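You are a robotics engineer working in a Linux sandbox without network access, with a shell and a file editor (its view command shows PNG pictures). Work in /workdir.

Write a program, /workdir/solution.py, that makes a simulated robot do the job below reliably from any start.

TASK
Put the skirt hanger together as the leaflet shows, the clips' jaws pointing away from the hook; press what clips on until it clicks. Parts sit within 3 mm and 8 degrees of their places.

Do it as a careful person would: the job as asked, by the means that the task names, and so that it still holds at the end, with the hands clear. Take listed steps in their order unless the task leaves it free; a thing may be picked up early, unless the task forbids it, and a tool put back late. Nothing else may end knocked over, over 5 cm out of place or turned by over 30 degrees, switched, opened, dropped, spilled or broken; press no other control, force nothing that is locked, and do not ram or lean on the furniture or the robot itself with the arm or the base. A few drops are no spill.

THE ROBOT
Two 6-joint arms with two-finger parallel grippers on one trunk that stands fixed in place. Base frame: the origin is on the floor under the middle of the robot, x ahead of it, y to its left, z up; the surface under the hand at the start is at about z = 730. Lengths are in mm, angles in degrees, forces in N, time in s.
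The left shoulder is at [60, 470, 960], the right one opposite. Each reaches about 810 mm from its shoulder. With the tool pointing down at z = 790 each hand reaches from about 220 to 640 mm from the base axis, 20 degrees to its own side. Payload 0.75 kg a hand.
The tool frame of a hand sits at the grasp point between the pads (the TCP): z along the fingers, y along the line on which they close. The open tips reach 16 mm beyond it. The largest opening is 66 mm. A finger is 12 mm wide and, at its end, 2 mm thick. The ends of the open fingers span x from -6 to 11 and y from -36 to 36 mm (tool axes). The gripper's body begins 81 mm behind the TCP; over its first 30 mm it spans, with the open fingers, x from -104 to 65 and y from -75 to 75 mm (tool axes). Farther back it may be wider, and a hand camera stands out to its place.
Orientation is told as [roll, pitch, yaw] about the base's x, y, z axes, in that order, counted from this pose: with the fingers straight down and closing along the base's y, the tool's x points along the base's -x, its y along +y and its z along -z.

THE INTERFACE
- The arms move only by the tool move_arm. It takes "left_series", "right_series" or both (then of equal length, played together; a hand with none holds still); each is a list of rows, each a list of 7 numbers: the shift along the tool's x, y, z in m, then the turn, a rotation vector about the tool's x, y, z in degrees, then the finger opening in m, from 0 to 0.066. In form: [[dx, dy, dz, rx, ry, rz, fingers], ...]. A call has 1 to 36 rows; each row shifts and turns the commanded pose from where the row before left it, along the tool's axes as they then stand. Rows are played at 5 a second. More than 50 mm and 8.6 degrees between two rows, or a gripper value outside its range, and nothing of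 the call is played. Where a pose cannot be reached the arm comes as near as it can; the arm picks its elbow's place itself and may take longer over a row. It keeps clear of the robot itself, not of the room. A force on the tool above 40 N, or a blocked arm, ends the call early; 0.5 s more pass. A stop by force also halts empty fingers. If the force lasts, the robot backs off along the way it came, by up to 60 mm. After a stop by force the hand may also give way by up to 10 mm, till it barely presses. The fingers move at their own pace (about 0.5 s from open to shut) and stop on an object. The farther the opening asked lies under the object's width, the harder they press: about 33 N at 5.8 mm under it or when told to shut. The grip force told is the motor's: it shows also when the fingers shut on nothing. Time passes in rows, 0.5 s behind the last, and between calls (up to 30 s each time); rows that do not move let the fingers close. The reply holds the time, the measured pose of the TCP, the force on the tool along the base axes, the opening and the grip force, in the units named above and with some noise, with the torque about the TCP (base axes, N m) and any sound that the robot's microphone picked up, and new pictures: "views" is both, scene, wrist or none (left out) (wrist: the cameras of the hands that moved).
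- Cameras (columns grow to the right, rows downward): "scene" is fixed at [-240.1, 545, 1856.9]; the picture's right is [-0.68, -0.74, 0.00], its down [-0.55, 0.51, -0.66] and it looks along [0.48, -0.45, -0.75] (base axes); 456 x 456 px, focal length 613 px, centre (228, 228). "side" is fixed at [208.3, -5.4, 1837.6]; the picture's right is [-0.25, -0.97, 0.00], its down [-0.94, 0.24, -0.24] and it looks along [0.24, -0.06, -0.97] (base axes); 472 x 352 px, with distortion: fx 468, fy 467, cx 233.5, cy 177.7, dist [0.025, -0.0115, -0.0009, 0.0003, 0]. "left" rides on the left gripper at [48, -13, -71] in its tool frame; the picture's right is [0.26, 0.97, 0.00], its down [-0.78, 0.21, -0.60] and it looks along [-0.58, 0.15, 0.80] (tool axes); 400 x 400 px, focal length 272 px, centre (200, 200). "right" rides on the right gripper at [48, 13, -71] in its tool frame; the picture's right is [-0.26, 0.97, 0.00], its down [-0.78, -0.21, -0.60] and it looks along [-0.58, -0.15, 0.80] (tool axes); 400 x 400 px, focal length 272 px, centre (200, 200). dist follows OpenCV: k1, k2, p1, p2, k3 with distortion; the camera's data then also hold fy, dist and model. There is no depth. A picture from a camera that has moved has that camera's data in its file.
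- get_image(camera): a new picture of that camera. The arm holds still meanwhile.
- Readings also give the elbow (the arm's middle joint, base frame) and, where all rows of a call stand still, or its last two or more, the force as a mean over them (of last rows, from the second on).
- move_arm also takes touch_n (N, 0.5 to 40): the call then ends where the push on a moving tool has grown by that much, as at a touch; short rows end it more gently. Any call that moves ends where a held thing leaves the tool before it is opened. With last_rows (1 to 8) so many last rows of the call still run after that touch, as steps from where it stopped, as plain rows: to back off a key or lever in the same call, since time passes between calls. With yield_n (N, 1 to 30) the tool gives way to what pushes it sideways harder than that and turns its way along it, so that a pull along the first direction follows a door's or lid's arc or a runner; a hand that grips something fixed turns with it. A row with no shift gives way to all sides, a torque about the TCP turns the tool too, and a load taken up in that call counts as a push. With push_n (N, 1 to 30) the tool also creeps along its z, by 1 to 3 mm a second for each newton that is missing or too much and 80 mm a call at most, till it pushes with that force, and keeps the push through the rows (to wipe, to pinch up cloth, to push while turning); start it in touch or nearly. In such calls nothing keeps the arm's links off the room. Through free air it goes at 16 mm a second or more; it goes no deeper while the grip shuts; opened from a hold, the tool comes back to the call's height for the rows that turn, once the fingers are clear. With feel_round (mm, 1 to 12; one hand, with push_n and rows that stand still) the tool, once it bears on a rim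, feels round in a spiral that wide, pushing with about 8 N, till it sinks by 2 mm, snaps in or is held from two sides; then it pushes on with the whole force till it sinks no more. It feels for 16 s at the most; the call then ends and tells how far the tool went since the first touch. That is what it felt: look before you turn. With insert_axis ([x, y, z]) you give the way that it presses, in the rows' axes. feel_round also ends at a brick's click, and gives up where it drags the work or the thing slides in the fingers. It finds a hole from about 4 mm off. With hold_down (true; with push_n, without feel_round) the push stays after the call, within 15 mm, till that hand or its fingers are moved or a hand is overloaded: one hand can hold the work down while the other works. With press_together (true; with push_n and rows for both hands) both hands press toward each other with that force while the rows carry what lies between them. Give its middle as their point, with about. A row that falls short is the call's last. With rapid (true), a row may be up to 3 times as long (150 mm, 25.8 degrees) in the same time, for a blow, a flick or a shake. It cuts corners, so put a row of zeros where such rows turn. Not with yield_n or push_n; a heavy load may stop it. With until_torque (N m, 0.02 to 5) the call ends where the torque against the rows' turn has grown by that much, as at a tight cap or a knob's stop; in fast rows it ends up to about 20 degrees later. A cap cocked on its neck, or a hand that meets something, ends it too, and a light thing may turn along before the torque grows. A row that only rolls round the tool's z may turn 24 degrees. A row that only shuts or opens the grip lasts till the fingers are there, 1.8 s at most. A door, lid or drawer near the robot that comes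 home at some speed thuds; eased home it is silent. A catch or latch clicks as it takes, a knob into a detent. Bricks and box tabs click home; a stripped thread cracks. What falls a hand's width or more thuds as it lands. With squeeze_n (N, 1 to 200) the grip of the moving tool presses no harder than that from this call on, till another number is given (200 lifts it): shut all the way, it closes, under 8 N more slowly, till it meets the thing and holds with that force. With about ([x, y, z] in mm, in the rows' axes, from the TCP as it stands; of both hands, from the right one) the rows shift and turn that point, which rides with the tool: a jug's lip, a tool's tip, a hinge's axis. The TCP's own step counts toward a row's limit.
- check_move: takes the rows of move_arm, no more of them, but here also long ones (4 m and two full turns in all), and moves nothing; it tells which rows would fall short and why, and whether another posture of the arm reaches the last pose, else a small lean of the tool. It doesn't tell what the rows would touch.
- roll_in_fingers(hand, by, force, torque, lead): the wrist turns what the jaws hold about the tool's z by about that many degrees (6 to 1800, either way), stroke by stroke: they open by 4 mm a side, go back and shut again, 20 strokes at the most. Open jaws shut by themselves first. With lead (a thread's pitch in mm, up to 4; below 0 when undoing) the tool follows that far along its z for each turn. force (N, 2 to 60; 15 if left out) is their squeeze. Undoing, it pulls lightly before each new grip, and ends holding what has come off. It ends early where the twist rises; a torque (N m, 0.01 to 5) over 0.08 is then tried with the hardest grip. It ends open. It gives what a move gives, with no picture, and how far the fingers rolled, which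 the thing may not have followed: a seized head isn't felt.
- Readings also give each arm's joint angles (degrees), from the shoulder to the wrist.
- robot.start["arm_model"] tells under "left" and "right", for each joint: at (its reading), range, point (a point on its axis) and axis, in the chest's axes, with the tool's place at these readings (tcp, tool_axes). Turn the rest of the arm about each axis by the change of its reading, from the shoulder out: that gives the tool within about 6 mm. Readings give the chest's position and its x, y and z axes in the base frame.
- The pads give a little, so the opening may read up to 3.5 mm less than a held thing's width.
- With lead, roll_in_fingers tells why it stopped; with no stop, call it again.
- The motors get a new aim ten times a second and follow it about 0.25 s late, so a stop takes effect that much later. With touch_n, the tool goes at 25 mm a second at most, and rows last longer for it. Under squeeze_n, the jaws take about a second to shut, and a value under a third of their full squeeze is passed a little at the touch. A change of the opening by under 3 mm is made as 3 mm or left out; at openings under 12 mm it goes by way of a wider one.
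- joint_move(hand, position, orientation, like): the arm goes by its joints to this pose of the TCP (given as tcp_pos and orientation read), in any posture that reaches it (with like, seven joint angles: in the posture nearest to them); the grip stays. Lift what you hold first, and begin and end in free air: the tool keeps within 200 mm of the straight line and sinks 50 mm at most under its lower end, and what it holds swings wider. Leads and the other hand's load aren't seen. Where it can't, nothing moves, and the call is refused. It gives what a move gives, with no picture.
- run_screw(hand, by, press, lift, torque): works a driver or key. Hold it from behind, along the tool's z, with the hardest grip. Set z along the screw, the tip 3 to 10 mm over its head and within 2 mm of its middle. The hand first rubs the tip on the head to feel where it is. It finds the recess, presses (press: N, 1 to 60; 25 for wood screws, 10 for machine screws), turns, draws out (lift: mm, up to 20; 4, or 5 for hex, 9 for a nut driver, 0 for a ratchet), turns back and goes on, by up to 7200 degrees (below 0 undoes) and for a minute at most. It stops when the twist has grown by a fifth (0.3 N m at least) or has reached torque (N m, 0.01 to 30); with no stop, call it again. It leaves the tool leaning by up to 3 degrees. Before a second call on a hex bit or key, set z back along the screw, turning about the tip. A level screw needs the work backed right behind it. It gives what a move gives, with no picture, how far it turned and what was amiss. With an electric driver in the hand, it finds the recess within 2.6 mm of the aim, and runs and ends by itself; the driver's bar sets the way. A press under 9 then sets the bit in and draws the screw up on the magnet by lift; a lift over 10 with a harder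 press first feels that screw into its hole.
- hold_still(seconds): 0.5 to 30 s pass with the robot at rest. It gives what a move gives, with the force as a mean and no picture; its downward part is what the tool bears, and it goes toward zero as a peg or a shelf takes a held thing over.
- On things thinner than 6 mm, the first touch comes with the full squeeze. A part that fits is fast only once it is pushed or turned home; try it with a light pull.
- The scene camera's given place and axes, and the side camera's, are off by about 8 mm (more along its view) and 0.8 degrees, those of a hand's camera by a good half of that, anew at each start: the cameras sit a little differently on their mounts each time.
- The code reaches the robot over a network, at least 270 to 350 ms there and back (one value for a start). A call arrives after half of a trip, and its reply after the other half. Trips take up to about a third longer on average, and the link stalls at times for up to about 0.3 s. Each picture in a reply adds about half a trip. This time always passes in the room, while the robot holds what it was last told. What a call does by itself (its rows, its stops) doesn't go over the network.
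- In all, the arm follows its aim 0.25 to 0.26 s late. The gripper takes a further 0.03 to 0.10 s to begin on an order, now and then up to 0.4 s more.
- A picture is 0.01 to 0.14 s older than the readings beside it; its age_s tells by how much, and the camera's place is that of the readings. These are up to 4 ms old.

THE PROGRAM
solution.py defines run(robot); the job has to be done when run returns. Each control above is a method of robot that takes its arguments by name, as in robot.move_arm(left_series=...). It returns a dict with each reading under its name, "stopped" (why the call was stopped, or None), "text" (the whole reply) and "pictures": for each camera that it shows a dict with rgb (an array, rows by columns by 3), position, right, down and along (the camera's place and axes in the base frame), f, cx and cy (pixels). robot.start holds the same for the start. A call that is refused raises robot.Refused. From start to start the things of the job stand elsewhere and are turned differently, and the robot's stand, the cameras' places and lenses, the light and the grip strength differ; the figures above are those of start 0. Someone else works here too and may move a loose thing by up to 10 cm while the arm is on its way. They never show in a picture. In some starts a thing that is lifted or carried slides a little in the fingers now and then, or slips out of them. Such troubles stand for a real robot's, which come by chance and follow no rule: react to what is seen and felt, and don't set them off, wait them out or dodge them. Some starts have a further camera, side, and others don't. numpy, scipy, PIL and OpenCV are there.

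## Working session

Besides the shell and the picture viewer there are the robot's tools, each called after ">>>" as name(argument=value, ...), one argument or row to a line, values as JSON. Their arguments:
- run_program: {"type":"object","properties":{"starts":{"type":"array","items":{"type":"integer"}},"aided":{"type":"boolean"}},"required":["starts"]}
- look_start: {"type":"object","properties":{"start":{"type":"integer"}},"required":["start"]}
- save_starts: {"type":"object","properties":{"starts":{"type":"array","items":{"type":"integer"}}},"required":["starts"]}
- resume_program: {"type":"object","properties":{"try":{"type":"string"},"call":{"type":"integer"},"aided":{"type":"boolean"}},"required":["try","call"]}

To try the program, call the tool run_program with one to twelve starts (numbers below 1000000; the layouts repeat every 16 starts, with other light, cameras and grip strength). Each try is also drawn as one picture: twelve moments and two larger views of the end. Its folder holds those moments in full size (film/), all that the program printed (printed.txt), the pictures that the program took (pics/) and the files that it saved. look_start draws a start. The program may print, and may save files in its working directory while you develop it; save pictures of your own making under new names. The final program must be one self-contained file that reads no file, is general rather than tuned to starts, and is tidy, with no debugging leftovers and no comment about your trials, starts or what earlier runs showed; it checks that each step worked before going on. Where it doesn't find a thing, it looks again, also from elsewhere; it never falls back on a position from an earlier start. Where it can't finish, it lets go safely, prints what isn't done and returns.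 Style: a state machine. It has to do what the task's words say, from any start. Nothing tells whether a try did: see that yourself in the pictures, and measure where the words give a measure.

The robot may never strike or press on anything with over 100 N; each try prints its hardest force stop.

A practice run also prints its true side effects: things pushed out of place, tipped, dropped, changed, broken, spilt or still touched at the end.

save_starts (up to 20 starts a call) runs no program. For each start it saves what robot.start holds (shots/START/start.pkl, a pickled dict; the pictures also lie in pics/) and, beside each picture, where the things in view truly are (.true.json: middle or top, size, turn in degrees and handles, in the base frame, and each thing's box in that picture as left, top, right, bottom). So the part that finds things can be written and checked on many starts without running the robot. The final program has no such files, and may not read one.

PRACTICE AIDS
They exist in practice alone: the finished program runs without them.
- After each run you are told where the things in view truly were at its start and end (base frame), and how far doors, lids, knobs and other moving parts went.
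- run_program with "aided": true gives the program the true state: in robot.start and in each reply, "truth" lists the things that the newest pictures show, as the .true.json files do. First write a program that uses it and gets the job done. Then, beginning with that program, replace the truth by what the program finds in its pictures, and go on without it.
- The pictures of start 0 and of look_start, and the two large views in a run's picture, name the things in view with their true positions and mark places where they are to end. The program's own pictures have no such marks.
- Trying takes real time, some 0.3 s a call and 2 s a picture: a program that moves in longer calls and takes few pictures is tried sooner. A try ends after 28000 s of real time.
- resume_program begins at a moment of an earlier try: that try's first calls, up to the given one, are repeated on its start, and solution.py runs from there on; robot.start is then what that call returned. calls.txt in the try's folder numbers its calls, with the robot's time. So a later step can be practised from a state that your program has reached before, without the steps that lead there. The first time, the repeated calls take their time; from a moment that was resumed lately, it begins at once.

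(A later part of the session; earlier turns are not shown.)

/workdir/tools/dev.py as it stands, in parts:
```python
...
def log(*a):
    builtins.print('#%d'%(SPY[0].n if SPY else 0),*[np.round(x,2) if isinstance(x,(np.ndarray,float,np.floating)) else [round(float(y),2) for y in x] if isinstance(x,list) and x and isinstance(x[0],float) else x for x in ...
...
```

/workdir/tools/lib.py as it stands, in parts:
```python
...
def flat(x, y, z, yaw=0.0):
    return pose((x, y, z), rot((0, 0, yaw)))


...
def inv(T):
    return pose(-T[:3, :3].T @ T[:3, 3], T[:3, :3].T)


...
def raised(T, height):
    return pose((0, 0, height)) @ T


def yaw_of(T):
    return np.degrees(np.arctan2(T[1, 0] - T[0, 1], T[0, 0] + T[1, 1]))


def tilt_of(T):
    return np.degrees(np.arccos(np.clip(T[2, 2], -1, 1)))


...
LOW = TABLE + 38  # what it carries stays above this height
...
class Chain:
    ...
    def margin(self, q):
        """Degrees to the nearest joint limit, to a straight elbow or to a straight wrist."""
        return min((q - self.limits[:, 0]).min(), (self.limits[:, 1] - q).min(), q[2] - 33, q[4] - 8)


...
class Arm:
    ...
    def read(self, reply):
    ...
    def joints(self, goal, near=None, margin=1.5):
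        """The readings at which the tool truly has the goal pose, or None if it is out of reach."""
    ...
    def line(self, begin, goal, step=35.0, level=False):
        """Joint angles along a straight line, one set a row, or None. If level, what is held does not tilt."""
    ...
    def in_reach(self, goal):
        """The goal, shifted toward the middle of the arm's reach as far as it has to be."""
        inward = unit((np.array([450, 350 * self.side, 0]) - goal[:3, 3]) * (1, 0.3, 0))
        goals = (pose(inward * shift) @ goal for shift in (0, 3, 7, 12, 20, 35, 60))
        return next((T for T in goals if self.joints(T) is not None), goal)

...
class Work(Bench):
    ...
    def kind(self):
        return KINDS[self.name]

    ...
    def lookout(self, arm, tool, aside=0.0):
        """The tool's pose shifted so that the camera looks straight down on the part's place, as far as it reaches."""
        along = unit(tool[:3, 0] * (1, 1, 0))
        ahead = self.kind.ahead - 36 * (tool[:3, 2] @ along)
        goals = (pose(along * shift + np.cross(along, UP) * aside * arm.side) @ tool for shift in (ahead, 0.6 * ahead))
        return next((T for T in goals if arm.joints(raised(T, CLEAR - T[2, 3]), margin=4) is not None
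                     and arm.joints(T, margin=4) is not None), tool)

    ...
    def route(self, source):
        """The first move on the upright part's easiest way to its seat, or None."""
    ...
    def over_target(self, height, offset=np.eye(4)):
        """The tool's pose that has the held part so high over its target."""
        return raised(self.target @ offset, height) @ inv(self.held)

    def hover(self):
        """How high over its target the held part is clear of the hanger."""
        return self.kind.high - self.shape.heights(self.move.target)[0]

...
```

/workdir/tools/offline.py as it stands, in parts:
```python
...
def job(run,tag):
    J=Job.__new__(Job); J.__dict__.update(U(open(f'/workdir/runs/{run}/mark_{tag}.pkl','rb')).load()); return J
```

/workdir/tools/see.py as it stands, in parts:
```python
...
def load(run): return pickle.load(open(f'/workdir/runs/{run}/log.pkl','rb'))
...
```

```bash
cd /workdir && cat src/g_work.py; awk '{n=substr($1,2)+0} n>=140 && n<=240' runs/049_start168/out.txt | grep -v STATE | cut -c1-170 | grep -v SETBACK
```

```text
# ---------------------------------------------------------------------------- the parts and their ways

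# stuff, lying, top: what a part looks like, at what height it is laid out, and how tall it is.
# period: the turn after which it is the same again.
# point, yaw, width: where and how turned the fingers' ends take it for its seat, and how wide it is there.
# play: how far from that point it may be taken just to be moved.
# ahead: how far the hand moves toward its camera's side to look straight down on what has to fit.
# aside, high: how far sideways, and how high over the table, the part is held to see the seat past it.
# rim, on: how high above its seat the part is when it just touches what it goes onto, and at most when it has gone on.
# middle, span: its holes or the ends of its slot lie at middle - span and middle + span.
# clicks: how often it clicks as it clips on.
Kind = namedtuple("Kind", "stuff lying top period point yaw width play ahead aside high rim on middle span clicks")
KINDS = {
    "bar": Kind(STEEL, TRAY + 8, 5.4, 180, (0, 0, -1.5), 0, 11.8, (25, 0), 106, 18, 38, 13.1, 3.8, 0, (135, 0), 0),
    "strip": Kind(BROWN, TRAY + 8, 8.8, 180, (0, 0, 2.5), 90, 18, (0, 25), -28, 22, 33, 7.4, 3.8, 0, (0, 60), 1),
    "clip": Kind(PINK, TRAY, 17.5, 360, (0, 0.9, 4), 0, 47, (0, 11), -20, 0, 32, 10.5, 5, 10.5, (12, 0), 1),
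    "hook": Kind(DARK, TRAY + 8, 7, 360, (0, -43, 2), 90, 54, (0, 0), -28, 0, 33, 13.4, 6, -43, (16, 0), 0),
    "plate": Kind(BROWN, TRAY, 8.6, 180, (0, 0, 2.5), 0, 23.8, (18, 0), -20, 28, 34, 5.2, 3.3, 0, (16, 0), 2),
    "marker": Kind(YELLOW, TRAY, 16.8, 180, (0, 0, 7), 90, 25.7, (0, 0), -22, 0, 37, 11.8, 6, 0, (0, 10), 1),
    "cap": Kind(DARK, TRAY, 14, 30, (0, 0, 4), 0, 21.7, (0, 0), -25, 0, 32, 7.8, 4.7, 0, (0, 0), 1)}

# The leaflet's steps: each part and its seat on the frame.
STEPS = ([("bar", flat(0, y, 7.6)) for y in BAR_YS]
         + [("strip", flat(k * LEG_X, BAR_YS[1], 13)) for k in (1, -1)]
         + [("clip", flat(k * CLIP_X, y - 10.5, 2.5)) for y in BAR_YS for k in (-1, 1)]
         + [("hook", flat(0, RAIL_Y + 43, 7.8)), ("plate", flat(0, RAIL_Y, 16)), ("marker", flat(0, 114, 4.2))]
         + [("cap", flat(k * LEG_X, RAIL_Y, 7.8)) for k in (-1, 1)])

# Where a part is laid down to be taken anew: the long ones on the frame, where both hands reach, the others beside it.
STAGES = {"bar": flat(0, -54, 7.6), "strip": flat(-111, BAR_YS[1], 13)}
ASIDE = flat(85, 148, 0, 90)
MEETING = np.array([420.0, 0.0, 930.0])  # where a long part that is to be turned over changes hands

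# An arm takes a part at the source with a grasp and brings it to a target on the frame, which is its seat if final.
Move = namedtuple("Move", "cost arm source grasp width target final")


def hanger_shape(count):
    """The frame after so many steps. Until the plate holds it, the hook droops and is no guide to the frame's place."""
    shape, droop = frame_shape(), pose((0, -32, 0), rot((-7, 0, 0))) @ pose((0, 32, 0))
    for k, (name, seat) in enumerate(STEPS[:count], 1):
        fast = name != "hook" or k < count
        shape.add(SHAPES[name], seat if fast else seat @ droop, fast)
    return shape


def lookalikes(parts, stuff):
    """The corners of each block of those parts that are made of the stuff."""
    return [act(T, corners) for name, T in parts if KINDS[name].stuff == stuff for *_, corners in SHAPES[name].blocks]


class Work(Bench):
    """What is known of the parts, how the next one can be moved, and how it is seen."""

    def __init__(self, robot):
        super().__init__(robot)
        self.done = 0
        self.loose = {name: [] for name in KINDS}
        self.move = self.held = self.appears = self.taken = None
        self.on_tray, self.rim = False, np.zeros((0, 3))
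        self.fumbles = self.layings = 0

    @property
    def name(self):
        return STEPS[self.done][0]

    @property
    def seat(self):
        return STEPS[self.done][1]

    @property
    def stage(self):
        return STAGES.get(self.name, ASIDE)

    @property
    def kind(self):
        return KINDS[self.name]

    @property
    def shape(self):
        return SHAPES[self.name]

    @property
    def box(self):
        return np.array([*self.shape.size[:2], self.kind.top])

    @property
    def long_axis(self):
        return np.eye(3)[self.shape.size[:2].argmax()]

    @property
    def arm(self):
        return self.move.arm

    @property
    def target(self):
        return self.frame @ self.move.target

    @property
    def placed(self):
        return [(name, self.frame @ seat) for name, seat in STEPS[:self.done]]

    @property
    def lying(self):
        return [(name, T) for name, poses in self.loose.items() for T in poses]

    def roll(self, angle):
        """A turn of the part about its long middle line."""
        middle = pose(UP * self.kind.top / 2)
        return middle @ pose(R=rot(self.long_axis * angle)) @ inv(middle)

    def nearest(self, part):
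        return min(self.arms, key=lambda arm: np.linalg.norm(part[:3, 3] - arm.chain.points[1]))

    # ------------------------------------------------------------------------ choosing moves

    def reaches(self, arm, start, goal):
        """Tells whether the arm can carry a part from one pose of its tool to another."""
        begin, end = (raised(T, max(0, LOW + 20 - T[2, 3])) for T in (start, goal))
        return (all(arm.joints(T, margin=3) is not None for T in (goal, drawn_back(goal, 10)))
                and all(arm.joints(T) is not None for T in (begin, drawn_back(start, 12)))
                and arm.line(arm.joints(begin), end, level=True) is not None)

    def lookout(self, arm, tool, aside=0.0):
        """The tool's pose shifted so that the camera looks straight down on the part's place, as far as it reaches."""
        along = unit(tool[:3, 0] * (1, 1, 0))
        ahead = self.kind.ahead - 36 * (tool[:3, 2] @ along)
        goals = (pose(along * shift + np.cross(along, UP) * aside * arm.side) @ tool for shift in (ahead, 0.6 * ahead))
        return next((T for T in goals if arm.joints(raised(T, CLEAR - T[2, 3]), margin=4) is not None
                     and arm.joints(T, margin=4) is not None), tool)

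    def room(self, tool, width):
        """How far the fingers may stand off a part on each side before they meet something."""
        near = [act(inv(tool) @ T, SHAPES[name].points) for name, T in self.lying if 8 < apart(T, tool) < 160]
        x, y, z = np.vstack([*near, act(inv(tool), self.rim), act(inv(tool) @ self.frame, self.hanger.points)]).T
        up = TIP[2] - z
        beside = (up > -1) & (x > -3 - 0.36 * up) & (x < 11 + 0.2 * up)
        return (np.abs(y) - 2.1 - 0.44 * up)[beside].min(initial=99) - width / 2

    def cramp(self, tool, width):
        """The cost of a grasp for want of room. After vain tries, chance has a say so that another one is taken."""
        vain = self.fumbles + max(0, self.layings - 2)
        return 4 * max(0, 5 - self.room(tool, width)) + 12 * vain * self.random.random()

    def easiest(self, moves):
        return next((m for m in sorted(moves, key=lambda m: m.cost)
                     if self.reaches(m.arm, m.source @ m.grasp, self.frame @ m.target @ m.grasp)), None)

    def level_move(self, arm, source, target, final):
        """The easiest way for an arm to take the upright part from a pose to a place on the frame, or None."""
        kind, moves = self.kind, []
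        spins = [flat(0, 0, 0, spin) for spin in range(0, 360, kind.period)]

        def strains(poses, base, grasp):
            qs = [(T, arm.joints(base @ T @ grasp)) for T in poses]
            return [(T, 2 * max(0, 12 - arm.chain.margin(q)) + 0.02 * abs(q[5])) for T, q in qs if q is not None]

        def poor_view(tool):
            return 0.4 * max(0, abs(kind.ahead) - 20 - apart(self.lookout(arm, raised(tool, 25)), tool))

        for turn, lean in product((0, 180)[:1 + (len(spins) < 3)], (0, 8, -8, 16, -16, 24, -24, 32)):
            grasp = pinch(kind.point, kind.yaw + turn, lean)
            starts = [(T, cost + self.cramp(T @ grasp, kind.width))
                      for T, cost in strains([source @ spin for spin in spins], np.eye(4), grasp)]
            goals = [(T, cost + poor_view(self.frame @ T @ grasp))
                     for T, cost in strains([target @ spin for spin in spins], self.frame, grasp)]
            moves += [Move(abs(lean) + a + b, arm, start, grasp, kind.width, goal, final)
                      for (start, a), (goal, b) in product(starts, goals)]
        return self.easiest(moves)

    def route(self, source):
        """The first move on the upright part's easiest way to its seat, or None."""
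        stage, moves = self.frame @ self.stage, []
        for arm in self.arms:
            moves.append(self.level_move(arm, source, self.seat, True))
            if self.name in STAGES and apart(source, stage) > 30:
                first = self.level_move(arm, source, self.stage, False)
                second = first and self.level_move(self.other(arm), stage, self.seat, True)
                moves.append(second and first._replace(cost=12 + 0.2 * first.cost + second.cost))
        return min(filter(None, moves), key=lambda m: m.cost, default=None)

    def holds(self, part):
        """Grasps of the part however it lies, each with the width between the pads and a cost."""
        size, play = self.box, np.array([*self.kind.play, 0])
        middle, up = np.array([*self.kind.point[:2], size[2] / 2]), part[2, :3]
        for axis, sense, shift, depth in product(np.eye(3), (1, -1), (0, 1, -1), (0.75, 0.1, -0.25)):
            width, slant = size @ axis, abs(up @ axis)
            if width > 56 or slant > 0.62 or shift and not np.cross(play, axis).any():
                continue
            down = unit(axis * (up @ axis) - up)
            half = (size / 2 / np.maximum(np.abs(down), 0.01)).min()
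            axes = np.c_[np.cross(sense * axis, down), sense * axis, down]
            for lean in (0, 20, -20, 38, -38) if half * (1 + depth) > 4.5 else ():
                tips = middle + shift * play + down * (depth * half - 0.06 * abs(lean))
                grasp = pose(tips, axes @ rot((0, lean, 0))) @ pose(-TIP)
                if act(part, tips)[2] - slant * (width / 2 + 4) > TABLE - 2.5:
                    yield grasp, width, self.cramp(part @ grasp, width) + 8 * (abs(shift) + 0.75 - depth)

    def rests(self, part):
        """Poses at the stage from which the part falls upright, or onto a face nearer to that, each with a cost."""
        size = self.box
        for up in np.vstack([np.eye(3), -np.eye(3)]):
            turn, tall = righting(part, up), size @ np.abs(up)
            angle = np.linalg.norm(turn) if part[2, :3] @ up > -0.7 else np.inf
            wide = size[np.abs(np.cross(up, turn @ part[:3, :3])).argmax()]
            for short in (0, min(angle, 1.25 * np.degrees(np.arctan2(wide, tall)) - 27)) if angle < 180 else ():
                heading = yaw_of(pose(R=rot(turn)) @ part)
                R = rot(unit(turn) * (angle - max(0, short))) @ part[:3, :3]
                for spin in range(0, 360, 180 if size.max() > 100 else 45):
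                    T = pose(R=rot(UP * (spin - heading)) @ R) @ pose(-self.shape.centre)
                    yield self.stage @ raised(T, -self.shape.heights(T)[0]), (1 - up[2]) * (70 + tall) + 0.3 * short

    def asides(self, arm, source, grasp, width, cost, rests):
        """The moves that bring the part with a grasp to one of the rests."""
        tilts = [(target, price, 180 - tilt_of(target @ grasp)) for target, price in rests]
        cost += 0.01 * (180 - tilt_of(source @ grasp)) ** 2
        return [Move(cost + price + 0.01 * tilt ** 2, arm, source, grasp, width, target, False)
                for target, price, tilt in tilts if tilt < 48]

    def rescue(self, part):
        """The easiest way to lay aside a part that lies askew, has tumbled or is hemmed in, or None."""
        if self.name == "cap":
            part = part @ flat(0, 0, 0, np.degrees(np.arctan2(-part[2, 0], part[2, 1])))
        rests = list(self.rests(part))
        return self.easiest(move for grasp, width, cost in self.holds(part) for arm in self.arms
                            if arm.joints(part @ grasp, margin=4) is not None
                            for move in self.asides(arm, part, grasp, width, cost, rests))

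    def hand_over(self, part):
        """The easiest two moves that turn a long part over, and the pose, on end, in which it changes hands."""
        def ways(arm, side, shift, targets):
            for turn, lean, target in product((0, 180), (10, 20, 30), targets):
                axes = rot(lean * np.cross(down, UP)) @ hand(self.kind.yaw + turn)
                grasp = side @ pose(self.kind.point + shift * down, axes) @ pose(-TIP)
                goal = self.frame @ target @ grasp
                q = arm.joints(pose(MEETING, goal[:3, :3]))
                line = q is not None and arm.line(q, meeting @ grasp)
                if line and self.reaches(arm, arm.true_pose(q), goal):
                    yield Move(len(line) + abs(lean - 20), arm, part, grasp, self.kind.width, target, False)

        plans = []
        for giver, down in product(self.arms, (self.long_axis, -self.long_axis)):
            axes = np.c_[-UP, (0, -giver.side, 0), (-giver.side, 0, 0)] @ np.array([down, UP, np.cross(down, UP)])
            meeting = pose(MEETING, axes)
            plans += product(ways(giver, self.roll(180), 20, [inv(self.frame) @ part]),
                             ways(self.other(giver), np.eye(4), -20, [self.stage, self.stage @ flat(0, 0, 0, 180)]),
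                             [meeting])
        return min(plans, key=lambda plan: plan[0].cost + plan[1].cost, default=None)

    # ------------------------------------------------------------------------ seeing the part

    def fit_lying(self, views, guess, attempts, others=()):
        """Fit the part near a guess: level if that will do, else tilted, else tumbled. It may lie either way round."""
        for view in views:
            view.blind |= view.covered(lookalikes(self.placed, self.kind.stuff), 4)
        shape, random = self.shape, self.random
        centre, length = pose(shape.centre), shape.size[:2].max()
        along = self.long_axis
        turns = {"clip": (0, 180), "marker": (0, 90), "cap": range(0, 180, 30)}.get(self.name, (0,))
        level = pose(act(guess, shape.centre), rot(righting(guess, UP)) @ guess[:3, :3])

        def merit(fit):
            return fit.share - 0.1 * ramp(tilt_of(fit.pose), 3, 6)

        best = max((fit_views(views, shape, guess @ centre @ flat(0, 0, 0, turn) @ inv(centre), (5, 5, 3, 0.7, 0.7, 4),
                              pose(act(guess, self.kind.point)), others) for turn in turns[:2]), key=merit)
        seen = best.seen
        for attempt in range(attempts):
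            if merit(best) > (0.86 if attempt < 16 else 0.72):
                break
            views = views[1:] + views[:1]
            tilts = np.where(along, 15, min(20, 1200 / length)) * (1, 1, 0) * (attempt >= 16)
            roll = random.uniform(-180, 180) if attempt >= 32 and (length < 100 or attempt % 2) else 0
            R = rot(UP * random.choice(turns)) @ rot(random.normal(size=3) * tilts) @ rot(along * roll)
            middle = level @ pose(random.normal(size=3) * (3 + along * length / 18), R)
            sight = unit(views[0].camera[:3, 3] - middle[:3, 3]) if len(views) == 1 else UP
            rise = TABLE + random.uniform(0, 13) - shape.heights(middle @ inv(centre))[0]
            middle = pose(sight * rise / sight[2]) @ middle
            fit = fit_views(views, shape, middle @ inv(centre), (6, 6, 5, *(0.7 + tilts / 2 + 5 * UP)), middle, others)
            low = shape.heights(fit.pose)[0] - TABLE
            if merit(fit) > merit(best) + 0.03 and fit.seen > 0.6 * seen and -6 < low < 28:
                best = fit
        return best._replace(pose=self.right_way_up(views, best.pose, guess, others))

    def right_way_up(self, views, part, guess, others):
        """Of the poses that give the same outline, the one that the part's marks tell, or the nearest to the guess."""
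        def likelihood(T):
            fits = [view.fit(MARKS[self.name], T, (1.5, 0.7, 0.7, 0.5, 0.1, 0.1), T, others)
                    for view in views if self.name in MARKS]
            return sum(fit.seen * (fit.share - 0.33) for fit in fits if fit.seen > 6) + T[:3, 2] @ guess[:3, 2]

        if self.name in ("bar", "strip", "plate", "cap"):
            part = max(part, part @ self.roll(180), key=likelihood)
        return part @ flat(0, 0, 0, -yaw_of(inv(guess) @ part)) if self.name == "cap" else part

    def lies_flat(self, part):
        return tilt_of(part) < min(5, 630 / self.shape.size.max())

    def flatten(self, view, part, others):
        """The exact pose of a part that lies flat."""
        floors = (TRAY, self.kind.lying) if self.on_tray else (TABLE, self.frame[2, 3] + self.stage[2, 3])
        floor = min(floors, key=lambda z: abs(z - part[2, 3]))
        return view.fit(self.shape, levelled(part, 0.35 * floor + 0.65 * part[2, 3]), (2, 2, 0.1, 0.1, 0.1, 1),
                        pose(act(view.camera, (0, 0, 90))), others).pose

    def find_tray(self, view, part):
        """Take note of whether the part lies on a tray, and of the rim near it: that is where the green ends."""
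        xs, ys = (part[k, 3] + np.arange(-70, 71, 2) for k in (0, 1))
        cells = np.dstack([*np.meshgrid(xs, ys), np.full((71, 71), TRAY_RIM)])
        points = act(inv(view.camera), cells)
        uv = view.pixels(points)
        shown = view.shows(points) & (view.sample(view.covered([act(part, self.shape.corners)], 3), uv) == 0)
        green = (shown & (view.sample(view.looks_like(GREEN), uv) > 0.5)).astype(np.uint8)
        tray = np.zeros_like(green)
        if green.sum() > 60:
            cv2.fillConvexPoly(tray, cv2.convexHull(cv2.findNonZero(green)), 1)
        outside = (shown & (tray == 0)).astype(np.uint8)
        self.on_tray, self.rim = tray[35, 35] > 0, cells[cv2.dilate(outside, np.ones((5, 5), np.uint8)) & tray > 0]

    def is_staged(self, part):
        return apart(part, self.frame @ self.stage) < 15

    def miss(self, part):
        """How far beside and how far above their seats the holes of the part are."""
        holes = np.outer((-1, 1), (*self.kind.span, 0)) + (0, self.kind.middle, 0)
        seen = act(inv(self.frame @ self.seat) @ part, holes)
        off = min((seen[::k] - holes for k in (1, -1)[:1 + (self.kind.period < 360)]), key=np.linalg.norm)
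        return np.abs(off[:, :2]).max(), off[:, 2].max()

    def fit_held(self, guess, slack=1.0):
        arm = self.arm
        return arm.view().fit(self.shape, arm.tool @ guess, np.array((1.5, 0.5, 1.5, 0.4, 1.5, 0.5)) * slack,
                              arm.tool @ pose(TIP))

    def note_grip(self, part):
        """Take note of how the part, which was at this pose, sits in the shut fingers. Tells how well that fits."""
        tips, grasp = self.arm.tool @ pose(TIP), self.move.grasp @ pose(TIP)
        off = untwist(inv(tips) @ part @ grasp) * (1, 0, 1, 0, 1, 0)
        held = self.appears = pose(TIP) @ twist(off) @ inv(grasp)
        for _ in range(2):
            fit = self.fit_held(self.appears)
            self.appears = inv(self.arm.tool) @ fit.pose
        off = untwist(pose(-TIP) @ self.appears @ inv(held) @ pose(TIP))
        log("appears", off, fit.share)
        self.held = flat(*TIP, off[5]) @ pose(-TIP) @ held
        self.taken = self.held, self.appears
        return fit.share

    def holding(self):
        return self.arm.width > max(2, self.move.width - 5)

    def see_held(self):
        """Take note of how far the part has slid since it was taken. Tells whether it was seen."""
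        fit = self.fit_held(self.appears)
        if fit.share < 0.7:
            fit = max(fit, self.fit_held(self.appears, 4), key=lambda f: f.share)
        if fit.share < 0.45:
            log("UNSEEN", fit.share)
            return False
        self.appears = inv(self.arm.tool) @ fit.pose
        sight = pose(TIP - 3 * UP, rot((0, -27, 0)))
        slide = untwist(inv(sight) @ self.appears @ inv(self.taken[1]) @ sight)
        log("held", fit.share, fit.seen, slide, self.arm.width)
        slide *= np.abs(slide) > (0.7, 0.7, 2, 1.5, 0.8, 1)
        self.held = sight @ twist(slide) @ inv(sight) @ self.taken[0]
        return True

    def over_target(self, height, offset=np.eye(4)):
        """The tool's pose that has the held part so high over its target."""
        return raised(self.target @ offset, height) @ inv(self.held)

    def hover(self):
        """How high over its target the held part is clear of the hanger."""
        return self.kind.high - self.shape.heights(self.move.target)[0]

    def standing(self):
        """The held part's pose in its target's frame, taken at the fingers."""
        point = pose((*self.kind.point[:2], 0))
        return untwist(inv(self.target @ point) @ self.arm.tool @ self.held @ point)

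    def is_caught(self):
        """Tells whether the frame has left its place as the held part was lifted off it."""
        return self.frame_is_gone(self.arm, [(self.shape, self.arm.tool @ self.held)])

    def clicked(self):
        """How many clicks have been heard since the part was taken."""
        return sum(arm.heard.count(sound) for arm in self.arms for sound in ("snap", "click"))


#142 see frame right 516.54 0.84 [-0.22  0.91  0.19 -0.16  0.01 -0.02]
#142 CHECK bar 0.88 [ 0.84 -0.72  0.1  -0.02 -0.3  -0.  ] 
#142 MARK 1 t= 475.8 cpu 32
#142 move left 20.69 (408.0 138.0 743.0 y0.0 t0.0) (-2.9 0.0 14.4 y0.0 t156.0) False
#144 inspect 0.88 193.53 (394.8 125.2 741.4 y0.2 t0.4) 
#144 level (393.9 125.2 742.0 y0.2 t0.1) 37.47 0 True
#144 move left 20.7 (393.9 125.2 742.0 y0.2 t0.1) (-5.1 0.0 13.8 y0.0 t148.0) False
#145 inspect 0.92 203.17 (393.9 124.9 742.7 y0.1 t0.7) 
#145 level (393.7 124.9 743.0 y0.2 t0.1) 37.26 0 True
#148 at [-0.19 -0.07 -0.64  0.01  0.02  0.16] [-2.9  4.1  3. ] 26.8
#149 grip 10.9 [-1.2  3.3  2.6]
#149 appears [-1.4  -0.06  0.69  0.05 -0.21  0.02] 0.91
#172 held 0.93 88.65 [-0.33  0.01  0.48  0.02  0.42 -0.03] 10.9
#172 see frame left 261.48 0.71 [-0.94  0.05 -0.16 -0.11 -0.06 -0.41]
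#175 laid [ 0.39  0.59  0.82  0.26 -0.1  -0.03]
#177 move right 1.35 (318.8 -128.0 737.4 y88.4 t0.0) (3.8 0.0 14.2 y0.0 t180.0) True
#179 inspect 0.86 326.6 (320.1 -127.9 737.9 y88.1 t0.3) 
#179 level (320.2 -127.9 737.9 y88.1 t0.1) 71.95 0 False
#184 at [-0.17  0.75 -0.35  0.   -0.14  0.02] [-0.4 -0.2  2.8] 26.8
#185 grip 10.9 [-0.8 -1.9  4. ]
#185 appears [ 0.   -0.15  0.48 -0.03  0.42 -0.14] 0.91
#187 held 0.88 65.85 [ 0.14 -0.14  0.25  0.07 -0.11  0.18] 10.9
#187 see frame right 396.34 0.65 [0.86 1.32 0.   0.22 0.16 0.42]
#187 see frame right 221.41 0.81 [ 0.03 -0.95  0.08  0.06 -0.05  0.  ]
#189 hover [ 0.32 -0.51 17.45 -0.08  0.04 -0.04] 
#190 probe [-0.43 -0.07  7.42 -0.04  0.   -0.09] [-0.1  1.3  2. ]
#191 down [-0.2  -0.45  0.11 -0.02  0.08 -0.16] [-4.8 -5.6  6.3]
#192 press [ 0.19 -1.14 -0.1  -0.13 -0.11 -0.16] [-3.9 -3.6 11. ]
#193 IN bar 0
#196 see frame right 557.2 0.73 [ 0.66  1.63  0.44 -0.19  0.02 -0.2 ]
#196 CHECK bar 0.86 [ 0.84  0.09  0.22 -0.14 -0.25 -0.18] 
#196 MARK 2 t= 593.5 cpu 37
#196 move left 20.74 (400.0 182.0 743.0 y0.0 t0.0) (-5.1 0.0 13.8 y0.0 t148.0) False
#198 inspect 0.87 188.92 (394.6 168.0 742.1 y0.2 t0.8) 
#198 level (393.0 168.0 742.4 y0.2 t0.1) 30.04 0 True
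#198 move left 20.74 (393.0 168.0 742.4 y0.2 t0.1) (-5.1 0.0 13.8 y0.0 t148.0) False
#199 inspect 0.9 203.68 (394.2 167.6 742.8 y0.0 t0.6) 
#199 level (393.5 167.6 743.0 y0.1 t0.2) 30.95 0 True
#202 at [ 0.32 -0.69  0.14  0.3  -0.12 -0.19] [-3.4  2.7  2.1] 26.8
#203 grip 10.9 [-2.9  3.2  1.5]
#203 appears [-1.31 -0.05  0.76  0.09 -0.24  0.12] 0.91
#235 held 0.91 88.24 [-0.08 -0.01 -0.12 -0.11  0.38 -0.1 ] 10.9
#235 see frame left 270.44 0.69 [-0.5  -0.34 -0.61 -0.12 -0.21 -0.46]
#239 laid [ 0.6   0.42  0.63 -0.07 -0.31  0.04]
```

```bash
cd /workdir && grep -n -B1 -A3 "find_frame" runs/049_start309/out.txt | cut -c1-170 | head -50; grep -n "trays" runs/049_*/out.txt | cut -c1-170; cat tools/offline.py
```

```text
515-#414 see frame right 193.82 0.38 [-0.41  3.41 -0.22  0.02  0.04  0.34]
516:#414 STATE find_frame hook
517-#417 search 0.77 [384. -94.] -89.9
518-#418 sight right 1291.69 0.82 [-0.07  3.52  0.77 -0.38 -0.11 -0.62]
519-#419 sight right 984.59 0.82 [ 0.84 -1.16  0.76 -0.49  0.06 -0.19]
--
703-#568 see frame right 161.5 0.51 [-5.59  2.72  0.16  0.05  0.08 -0.51]
704:#568 STATE find_frame cap
705-#571 search 0.77 [374. -94.] -89.9
706-#572 sight right 1051.79 0.77 [-2.8   2.37  0.37  0.07  0.57  0.62]
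707-#573 sight right 1215.32 0.78 [-0.14 -0.25  0.74  0.49  0.08  0.01]
runs/049_start160/out.txt:18:#40 trays [-516. -264.] [144. 392.] 608.0
runs/049_start168/out.txt:23:#52 trays [-604. -356.] [ 54. 306.] 564.0
runs/049_start301/out.txt:18:#38 trays [-524. -268.] [136. 386.] 606.0
runs/049_start304/out.txt:18:#39 trays [-510. -262.] [148. 396.] 608.0
runs/049_start309/out.txt:18:#38 trays [-520. -270.] [142. 394.] 610.0
runs/049_start311/out.txt:22:#46 trays [-502. -250.] [160. 410.] 614.0
import sys,pickle,types
sys.path.insert(0,'/workdir/tools')
import lib
from see import *
class Fake:
    class Refused(Exception): pass
class U(pickle.Unpickler):
    def persistent_load(s,k): return Fake() if k=='robot' else None if k=='plan' else getattr(lib,k)
lib.log=lambda *a:None
def job(run,tag):
    J=Job.__new__(Job); J.__dict__.update(U(open(f'/workdir/runs/{run}/mark_{tag}.pkl','rb')).load()); return J
```

```bash
cd /workdir && cat > tools/t_168.py <<'EOF'
from offline import *
from lib import *
import pickle
J=job('049_start168',1)
L=pickle.load(open('/workdir/runs/049_start168/log.pkl','rb'))
print(type(L), len(L))
e=L[150] if not isinstance(L,dict) else None
print(type(e), [type(x) for x in e] if isinstance(e,(tuple,list)) else e.keys())
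EOF
python3 tools/t_168.py; cat tools/see.py | head -40
```

```text
<class 'tuple'> 4
"""python3 tools/see.py RUN [first_call last_call [scale [cols]]]: montage of the views with the fits drawn in."""
import sys,pickle
sys.path.insert(0,'/workdir/tools')
from lib import *
np.set_printoptions(suppress=True,linewidth=220,precision=2)
for _n in range(len(STEPS)+1):
    SHAPES['hanger%d'%_n]=hanger_shape(_n)
SHAPES.update({'mark'+k:s for k,s in MARKS.items()},ribs=MARKS['bar'])
def load(run): return pickle.load(open(f'/workdir/runs/{run}/log.pkl','rb'))
def mkview(d):
    v=View(d['picture'],d['camera'],d['white']); v.mask_fingers(d['tool'],d['width']); return v
def draw(im,v,shape,T,others,s,col):
    i,uv,n,w,c=v.visible(shape,T,others)
    for p in (uv+0.5)*s-0.5: cv2.circle(im,(int(round(p[0]*16)),int(round(p[1]*16))),8 if s<1.5 else 12,col,-1,cv2.LINE_AA,4)
def tile(d,fits,s,crop=None):
    v=mkview(d); im=cv2.resize(d['picture']['rgb'],None,fx=s,fy=s,interpolation=cv2.INTER_CUBIC).copy()
    for f in fits: draw(im,v,SHAPES[f['shape']],f['pose'],[(SHAPES[a],b) for a,b in f['others']],s,(0,255,0) if f['share']>.6 else (255,0,0))
    if crop: im=im[int(crop[1]*s):int(crop[3]*s),int(crop[0]*s):int(crop[2]*s)].copy()
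    cv2.putText(im,'#%d %s '%(d['n'],d['arm'][0])+' '.join('%s%.2f'%(f['shape'][0],f['share']) for f in fits[:5]),(2,12),0,0.42,(255,255,0),1,cv2.LINE_AA)
    return im
def sheet(ims,cols,out='/workdir/v/m.png'):
    h=max(i.shape[0] for i in ims); w=max(i.shape[1] for i in ims); rows=(len(ims)+cols-1)//cols
    M=np.zeros((rows*h,min(cols,len(ims))*w,3),np.uint8)
    for k,i in enumerate(ims): M[k//cols*h:k//cols*h+i.shape[0],k%cols*w:k%cols*w+i.shape[1]]=i
    cv2.imwrite(out,M[...,::-1])
if __name__=='__main__':
    a=sys.argv; calls,DATA,V,F=load(a[1]); lo,hi=(int(a[2]),int(a[3])) if len(a)>3 else (0,10**6)
    s=float(a[4]) if len(a)>4 else 0.8; cols=int(a[5]) if len(a)>5 else 4
    crop=[int(x) for x in a[6].split(',')] if len(a)>6 else None
    seen={}
    for k,d in enumerate(V):
        if lo<=d['n']<=hi: seen.setdefault((d['n'],d['arm']),[d,[]])[1].extend(f for f in F if f['view']==k)
    print(len(seen),'views'); sheet([tile(d,f,s,crop) for d,f in list(seen.values())[:24]],cols)Traceback (most recent call last):
  File "/workdir/tools/t_168.py", line 7, in <module>
    e=L[150] if not isinstance(L,dict) else None
      ~^^^^^
IndexError: tuple index out of range
```

```bash
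cd /workdir && cat > tools/t_168.py <<'EOF'
from offline import *
from lib import *
J=job('049_start168',1)
calls,DATA,V,F=load('049_start168')
print(calls[149] if not isinstance(calls,dict) else list(calls)[:3])
EOF
python3 tools/t_168.py | cut -c1-1500
```

```text
('move_arm', {'left_series': [[0.0, 0.0, 0.0, 0.0, 0.0, 0.0, 0.0], [0.0, 0.0, 0.0, 0.0, 0.0, 0.0, 0.0], [0.0, 0.0, 0.0, 0.0, 0.0, 0.0, 0.0]], 'views': 'wrist'}, {'stopped': None, 'text': "time: 498.3\nleft_tcp_pos: [381.6, 111.7, 756.8]\nleft_orientation: [-6.1, -30.9, 5.1]\nleft_ft_force: [-1.2, 3.3, 2.6]\nleft_mean force: [-2.22, 3.1, 3.0]\nleft_moment: [0.05, 0.05, 0.01]\nleft_grip_width: 10.9\nleft_grasp_force: 33.0\nleft_joint angles: [57.8, 36.6, 0.0, 105.9, -57.3, 28.8, 110.4]\nleft_elbow: [181.1, 278.1, 1164.9]\nright_tcp_pos: [297.3, -380.9, 927.9]\nright_orientation: [2.3, 0.1, 13.9]\nright_ft_force: [3.1, 0.7, -1.2]\nright_mean force: [2.36, 0.85, -0.93]\nright_moment: [0.02, -0.04, 0.04]\nright_grip_width: 66.0\nright_grasp_force: 0.1\nright_joint angles: [18.7, -13.7, 0.0, 131.1, 2.6, 62.5, 3.6]\nright_elbow: [47.0, -473.9, 1265.9]\nleft joints allow a turn about the tool's z of: [280.0, -60.0]\nchest position: [0.0, 0.0, 960.0]\nchest axes: [[1.0, 0.0, 0.0], [0.0, 1.0, 0.0], [0.0, 0.0, 1.0]]", 'time': 498.3, 'left_tcp_pos': [381.6, 111.7, 756.8], 'left_orientation': [-6.1, -30.9, 5.1], 'left_ft_force': [-1.2, 3.3, 2.6], 'left_mean force': [-2.22, 3.1, 3.0], 'left_moment': [0.05, 0.05, 0.01], 'left_grip_width': 10.9, 'left_grasp_force': 33.0, 'left_joint angles': [57.8, 36.6, 0.0, 105.9, -57.3, 28.8, 110.4], 'left_elbow': [181.1, 278.1, 1164.9], 'right_tcp_pos': [297.3, -380.9, 927.9], 'right_orientation': [2.3, 0.1, 13.9], 'right_ft_force': [3.1, 0.7, -1.2], 'ri
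```

```bash
cd /workdir && cat > tools/t_168.py <<'EOF'
from offline import *
from lib import *
J=job('049_start168',1)
calls,DATA,V,F=load('049_start168')
P=lambda T:(T[:3,3].round(1),round(yaw_of(T),1),round(tilt_of(T),1))
arm=J.left
part=flat(393.7,124.9,743,0.2)
J.part=part
J.move=J.route(part); J.held=inv(J.move.grasp); arm.hang=14
print(P(J.frame),P(J.target),P(J.move.grasp))
arm.read(calls[150][2])
print('tool',P(arm.tool),arm.q)
goal=J.lookout(arm,J.over_target(J.hover()),J.kind.aside)
print('goal',P(goal),P(J.over_target(0)),arm.joints(goal))
for lev in (LOW+arm.hang,LOW+arm.hang+20,LOW+arm.hang+40,LOW+arm.hang+80):
    stops=[arm.in_reach(raised(T,lev-T[2,3])) for T in (arm.tool,goal) if T[2,3]<lev-2]
    q=arm.q
    for s in stops+[goal]:
        l=arm.line(q,s,35,True)
        print(lev,P(s),None if l is None else len(l))
        if l is None:
            l=arm.line(q,s,35,False)
            for x in l: print('   ',x.round(0),arm.chain.margin(x).round(1))
            break
        q=l[-1]
EOF
python3 tools/t_168.py | cut -c1-200
```

```text
Traceback (most recent call last):
  File "/workdir/tools/t_168.py", line 9, in <module>
    J.move=J.route(part); J.held=inv(J.move.grasp); arm.hang=14
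           ~~~~~~~^^^^^^
  File "/workdir/tools/lib.py", line 1408, in route
    moves.append(self.level_move(arm, source, self.seat, True))
                 ~~~~~~~~~~~~~~~^^^^^^^^^^^^^^^^^^^^^^^^^^^^^^
  File "/workdir/tools/lib.py", line 1396, in level_move
    starts = [(T, cost + self.cramp(T @ grasp, kind.width))
                         ~~~~~~~~~~^^^^^^^^^^^^^^^^^^^^^^^
  File "/workdir/tools/lib.py", line 1376, in cramp
    return 4 * max(0, 5 - self.room(tool, width)) + 12 * vain * self.random.random()
                          ~~~~~~~~~^^^^^^^^^^^^^
  File "/workdir/tools/lib.py", line 1368, in room
    x, y, z = np.vstack([*near, act(inv(tool), self.rim), act(inv(tool) @ self.frame, self.hanger.points)]).T
                                                                                      ^^^^^^^^^^^
AttributeError: 'Job' object has no attribute 'hanger'
```

```bash
cd /workdir && sed -i "s/^arm=J.left/arm=J.left; J.hanger=hanger_shape(J.done)/" tools/t_168.py && python3 tools/t_168.py | cut -c1-200
```

```text
(array([ 372.7, -130.5,  730. ]), np.float64(-91.2), np.float64(0.2)) (array([ 318.7, -129.4,  737.8]), np.float64(-91.2), np.float64(0.2)) (array([-2.9,  0. , 14.4]), np.float64(0.0), np.float64(156.
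tool (array([389.1, 125.7, 782.3]), np.float64(-0.7), np.float64(147.9)) [ 57.63  32.75 106.4  -52.61  30.66 105.2 ]
goal (array([339.2,  -6.1, 782.6]), np.float64(-92.2), np.float64(155.9)) (array([ 318.8, -126.4,  752.2]), np.float64(-92.2), np.float64(155.9)) [ 55.03  41.22  85.54  25.52  32.66 -51.1 ]
782.0 (array([339.2,  -6.1, 782.6]), np.float64(-92.2), np.float64(155.9)) 32
802.0 (array([389.1, 125.7, 802. ]), np.float64(-0.7), np.float64(147.9)) 2
802.0 (array([339.2,  -6.1, 802. ]), np.float64(-92.2), np.float64(155.9)) 31
802.0 (array([339.2,  -6.1, 782.6]), np.float64(-92.2), np.float64(155.9)) 1
822.0 (array([389.1, 125.7, 822. ]), np.float64(-0.7), np.float64(147.9)) 3
822.0 (array([339.2,  -6.1, 822. ]), np.float64(-92.2), np.float64(155.9)) 30
822.0 (array([339.2,  -6.1, 782.6]), np.float64(-92.2), np.float64(155.9)) 2
862.0 (array([389.1, 125.7, 862. ]), np.float64(-0.7), np.float64(147.9)) 5
862.0 (array([339.2,  -6.1, 862. ]), np.float64(-92.2), np.float64(155.9)) 28
862.0 (array([339.2,  -6.1, 782.6]), np.float64(-92.2), np.float64(155.9)) 3
```

```bash
cd /workdir && sed -i "s/^J.move=J.route(part);/J.move=J.route(part); J.move=J.move._replace(grasp=pinch(J.kind.point,0,32));/" tools/t_168.py && python3 tools/t_168.py | cut -c1-200 | head -50
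```

```text
(array([ 372.7, -130.5,  730. ]), np.float64(-91.2), np.float64(0.2)) (array([ 318.7, -129.4,  737.8]), np.float64(-91.2), np.float64(0.2)) (array([-5.1,  0. , 13.8]), np.float64(0.0), np.float64(148.
tool (array([389.1, 125.7, 782.3]), np.float64(-0.7), np.float64(147.9)) [ 57.63  32.75 106.4  -52.61  30.66 105.2 ]
goal (array([339.3,   0.5, 782. ]), np.float64(-92.0), np.float64(147.9)) (array([ 318.9, -124.2,  751.6]), np.float64(-92.0), np.float64(147.9)) [ 52.71  39.26  92.94  44.89  25.63 -71.19]
782.0 (array([339.3,   0.5, 782. ]), np.float64(-92.0), np.float64(147.9)) None
    [ 58.  33. 105. -49.  31. 100.] 23.0
    [ 58.  33. 104. -46.  31.  94.] 23.4
    [ 57.  33. 103. -43.  32.  89.] 23.8
    [ 57.  34. 102. -40.  32.  84.] 24.2
    [ 57.  34. 101. -37.  33.  79.] 24.6
    [ 57.  34. 100. -34.  33.  74.] 25.0
    [ 57.  34.  99. -31.  33.  69.] 25.4
    [ 57.  34.  98. -29.  34.  64.] 25.8
    [ 57.  35.  98. -26.  34.  59.] 26.1
    [ 56.  35.  97. -23.  34.  55.] 26.4
    [ 56.  35.  96. -21.  35.  50.] 26.7
    [ 56.  35.  95. -19.  35.  46.] 26.9
    [ 56.  36.  95. -16.  35.  41.] 27.1
    [ 56.  36.  94. -14.  35.  37.] 27.3
    [ 55.  36.  94. -12.  35.  32.] 27.4
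    [55. 36. 93. -9. 35. 28.] 27.4
    [55. 36. 93. -7. 35. 24.] 27.5
    [55. 36. 92. -5. 35. 20.] 27.4
    [55. 37. 92. -3. 35. 15.] 27.3
    [54. 37. 91. -1. 35. 11.] 27.2
    [54. 37. 91.  1. 35.  7.] 27.0
    [54. 37. 91.  4. 35.  3.] 26.8
    [54. 37. 91.  6. 34. -1.] 26.5
    [54. 37. 91.  8. 34. -6.] 26.1
    [ 54.  38.  91.  10.  34. -10.] 25.8
    [ 53.  38.  91.  12.  33. -14.] 25.3
    [ 53.  38.  91.  15.  33. -19.] 24.9
    [ 53.  38.  91.  17.  32. -23.] 24.3
    [ 53.  38.  91.  19.  32. -27.] 23.8
    [ 53.  38.  91.  22.  31. -32.] 23.2
    [ 53.  38.  91.  24.  31. -36.] 22.6
    [ 53.  38.  91.  27.  30. -41.] 21.9
    [ 53.  39.  91.  30.  29. -46.] 21.2
    [ 53.  39.  92.  33.  29. -51.] 20.5
    [ 53.  39.  92.  35.  28. -56.] 19.8
    [ 53.  39.  92.  38.  27. -61.] 19.1
    [ 53.  39.  93.  42.  26. -66.] 18.4
    [ 53.  39.  93.  45.  26. -71.] 17.6
802.0 (array([389.1, 125.7, 802. ]), np.float64(-0.7), np.float64(147.9)) 2
802.0 (array([339.3,   0.5, 802. ]), np.float64(-92.0), np.float64(147.9)) None
    [ 58.  30. 105. -46.  33.  96.] 24.8
    [ 57.  30. 104. -43.  33.  91.] 25.1
    [ 57.  31. 103. -40.  34.  86.] 25.5
    [ 57.  31. 102. -37.  34.  80.] 25.9
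    [ 57.  31. 101. -35.  34.  76.] 26.3
    [ 57.  31. 100. -32.  35.  71.] 26.7
```

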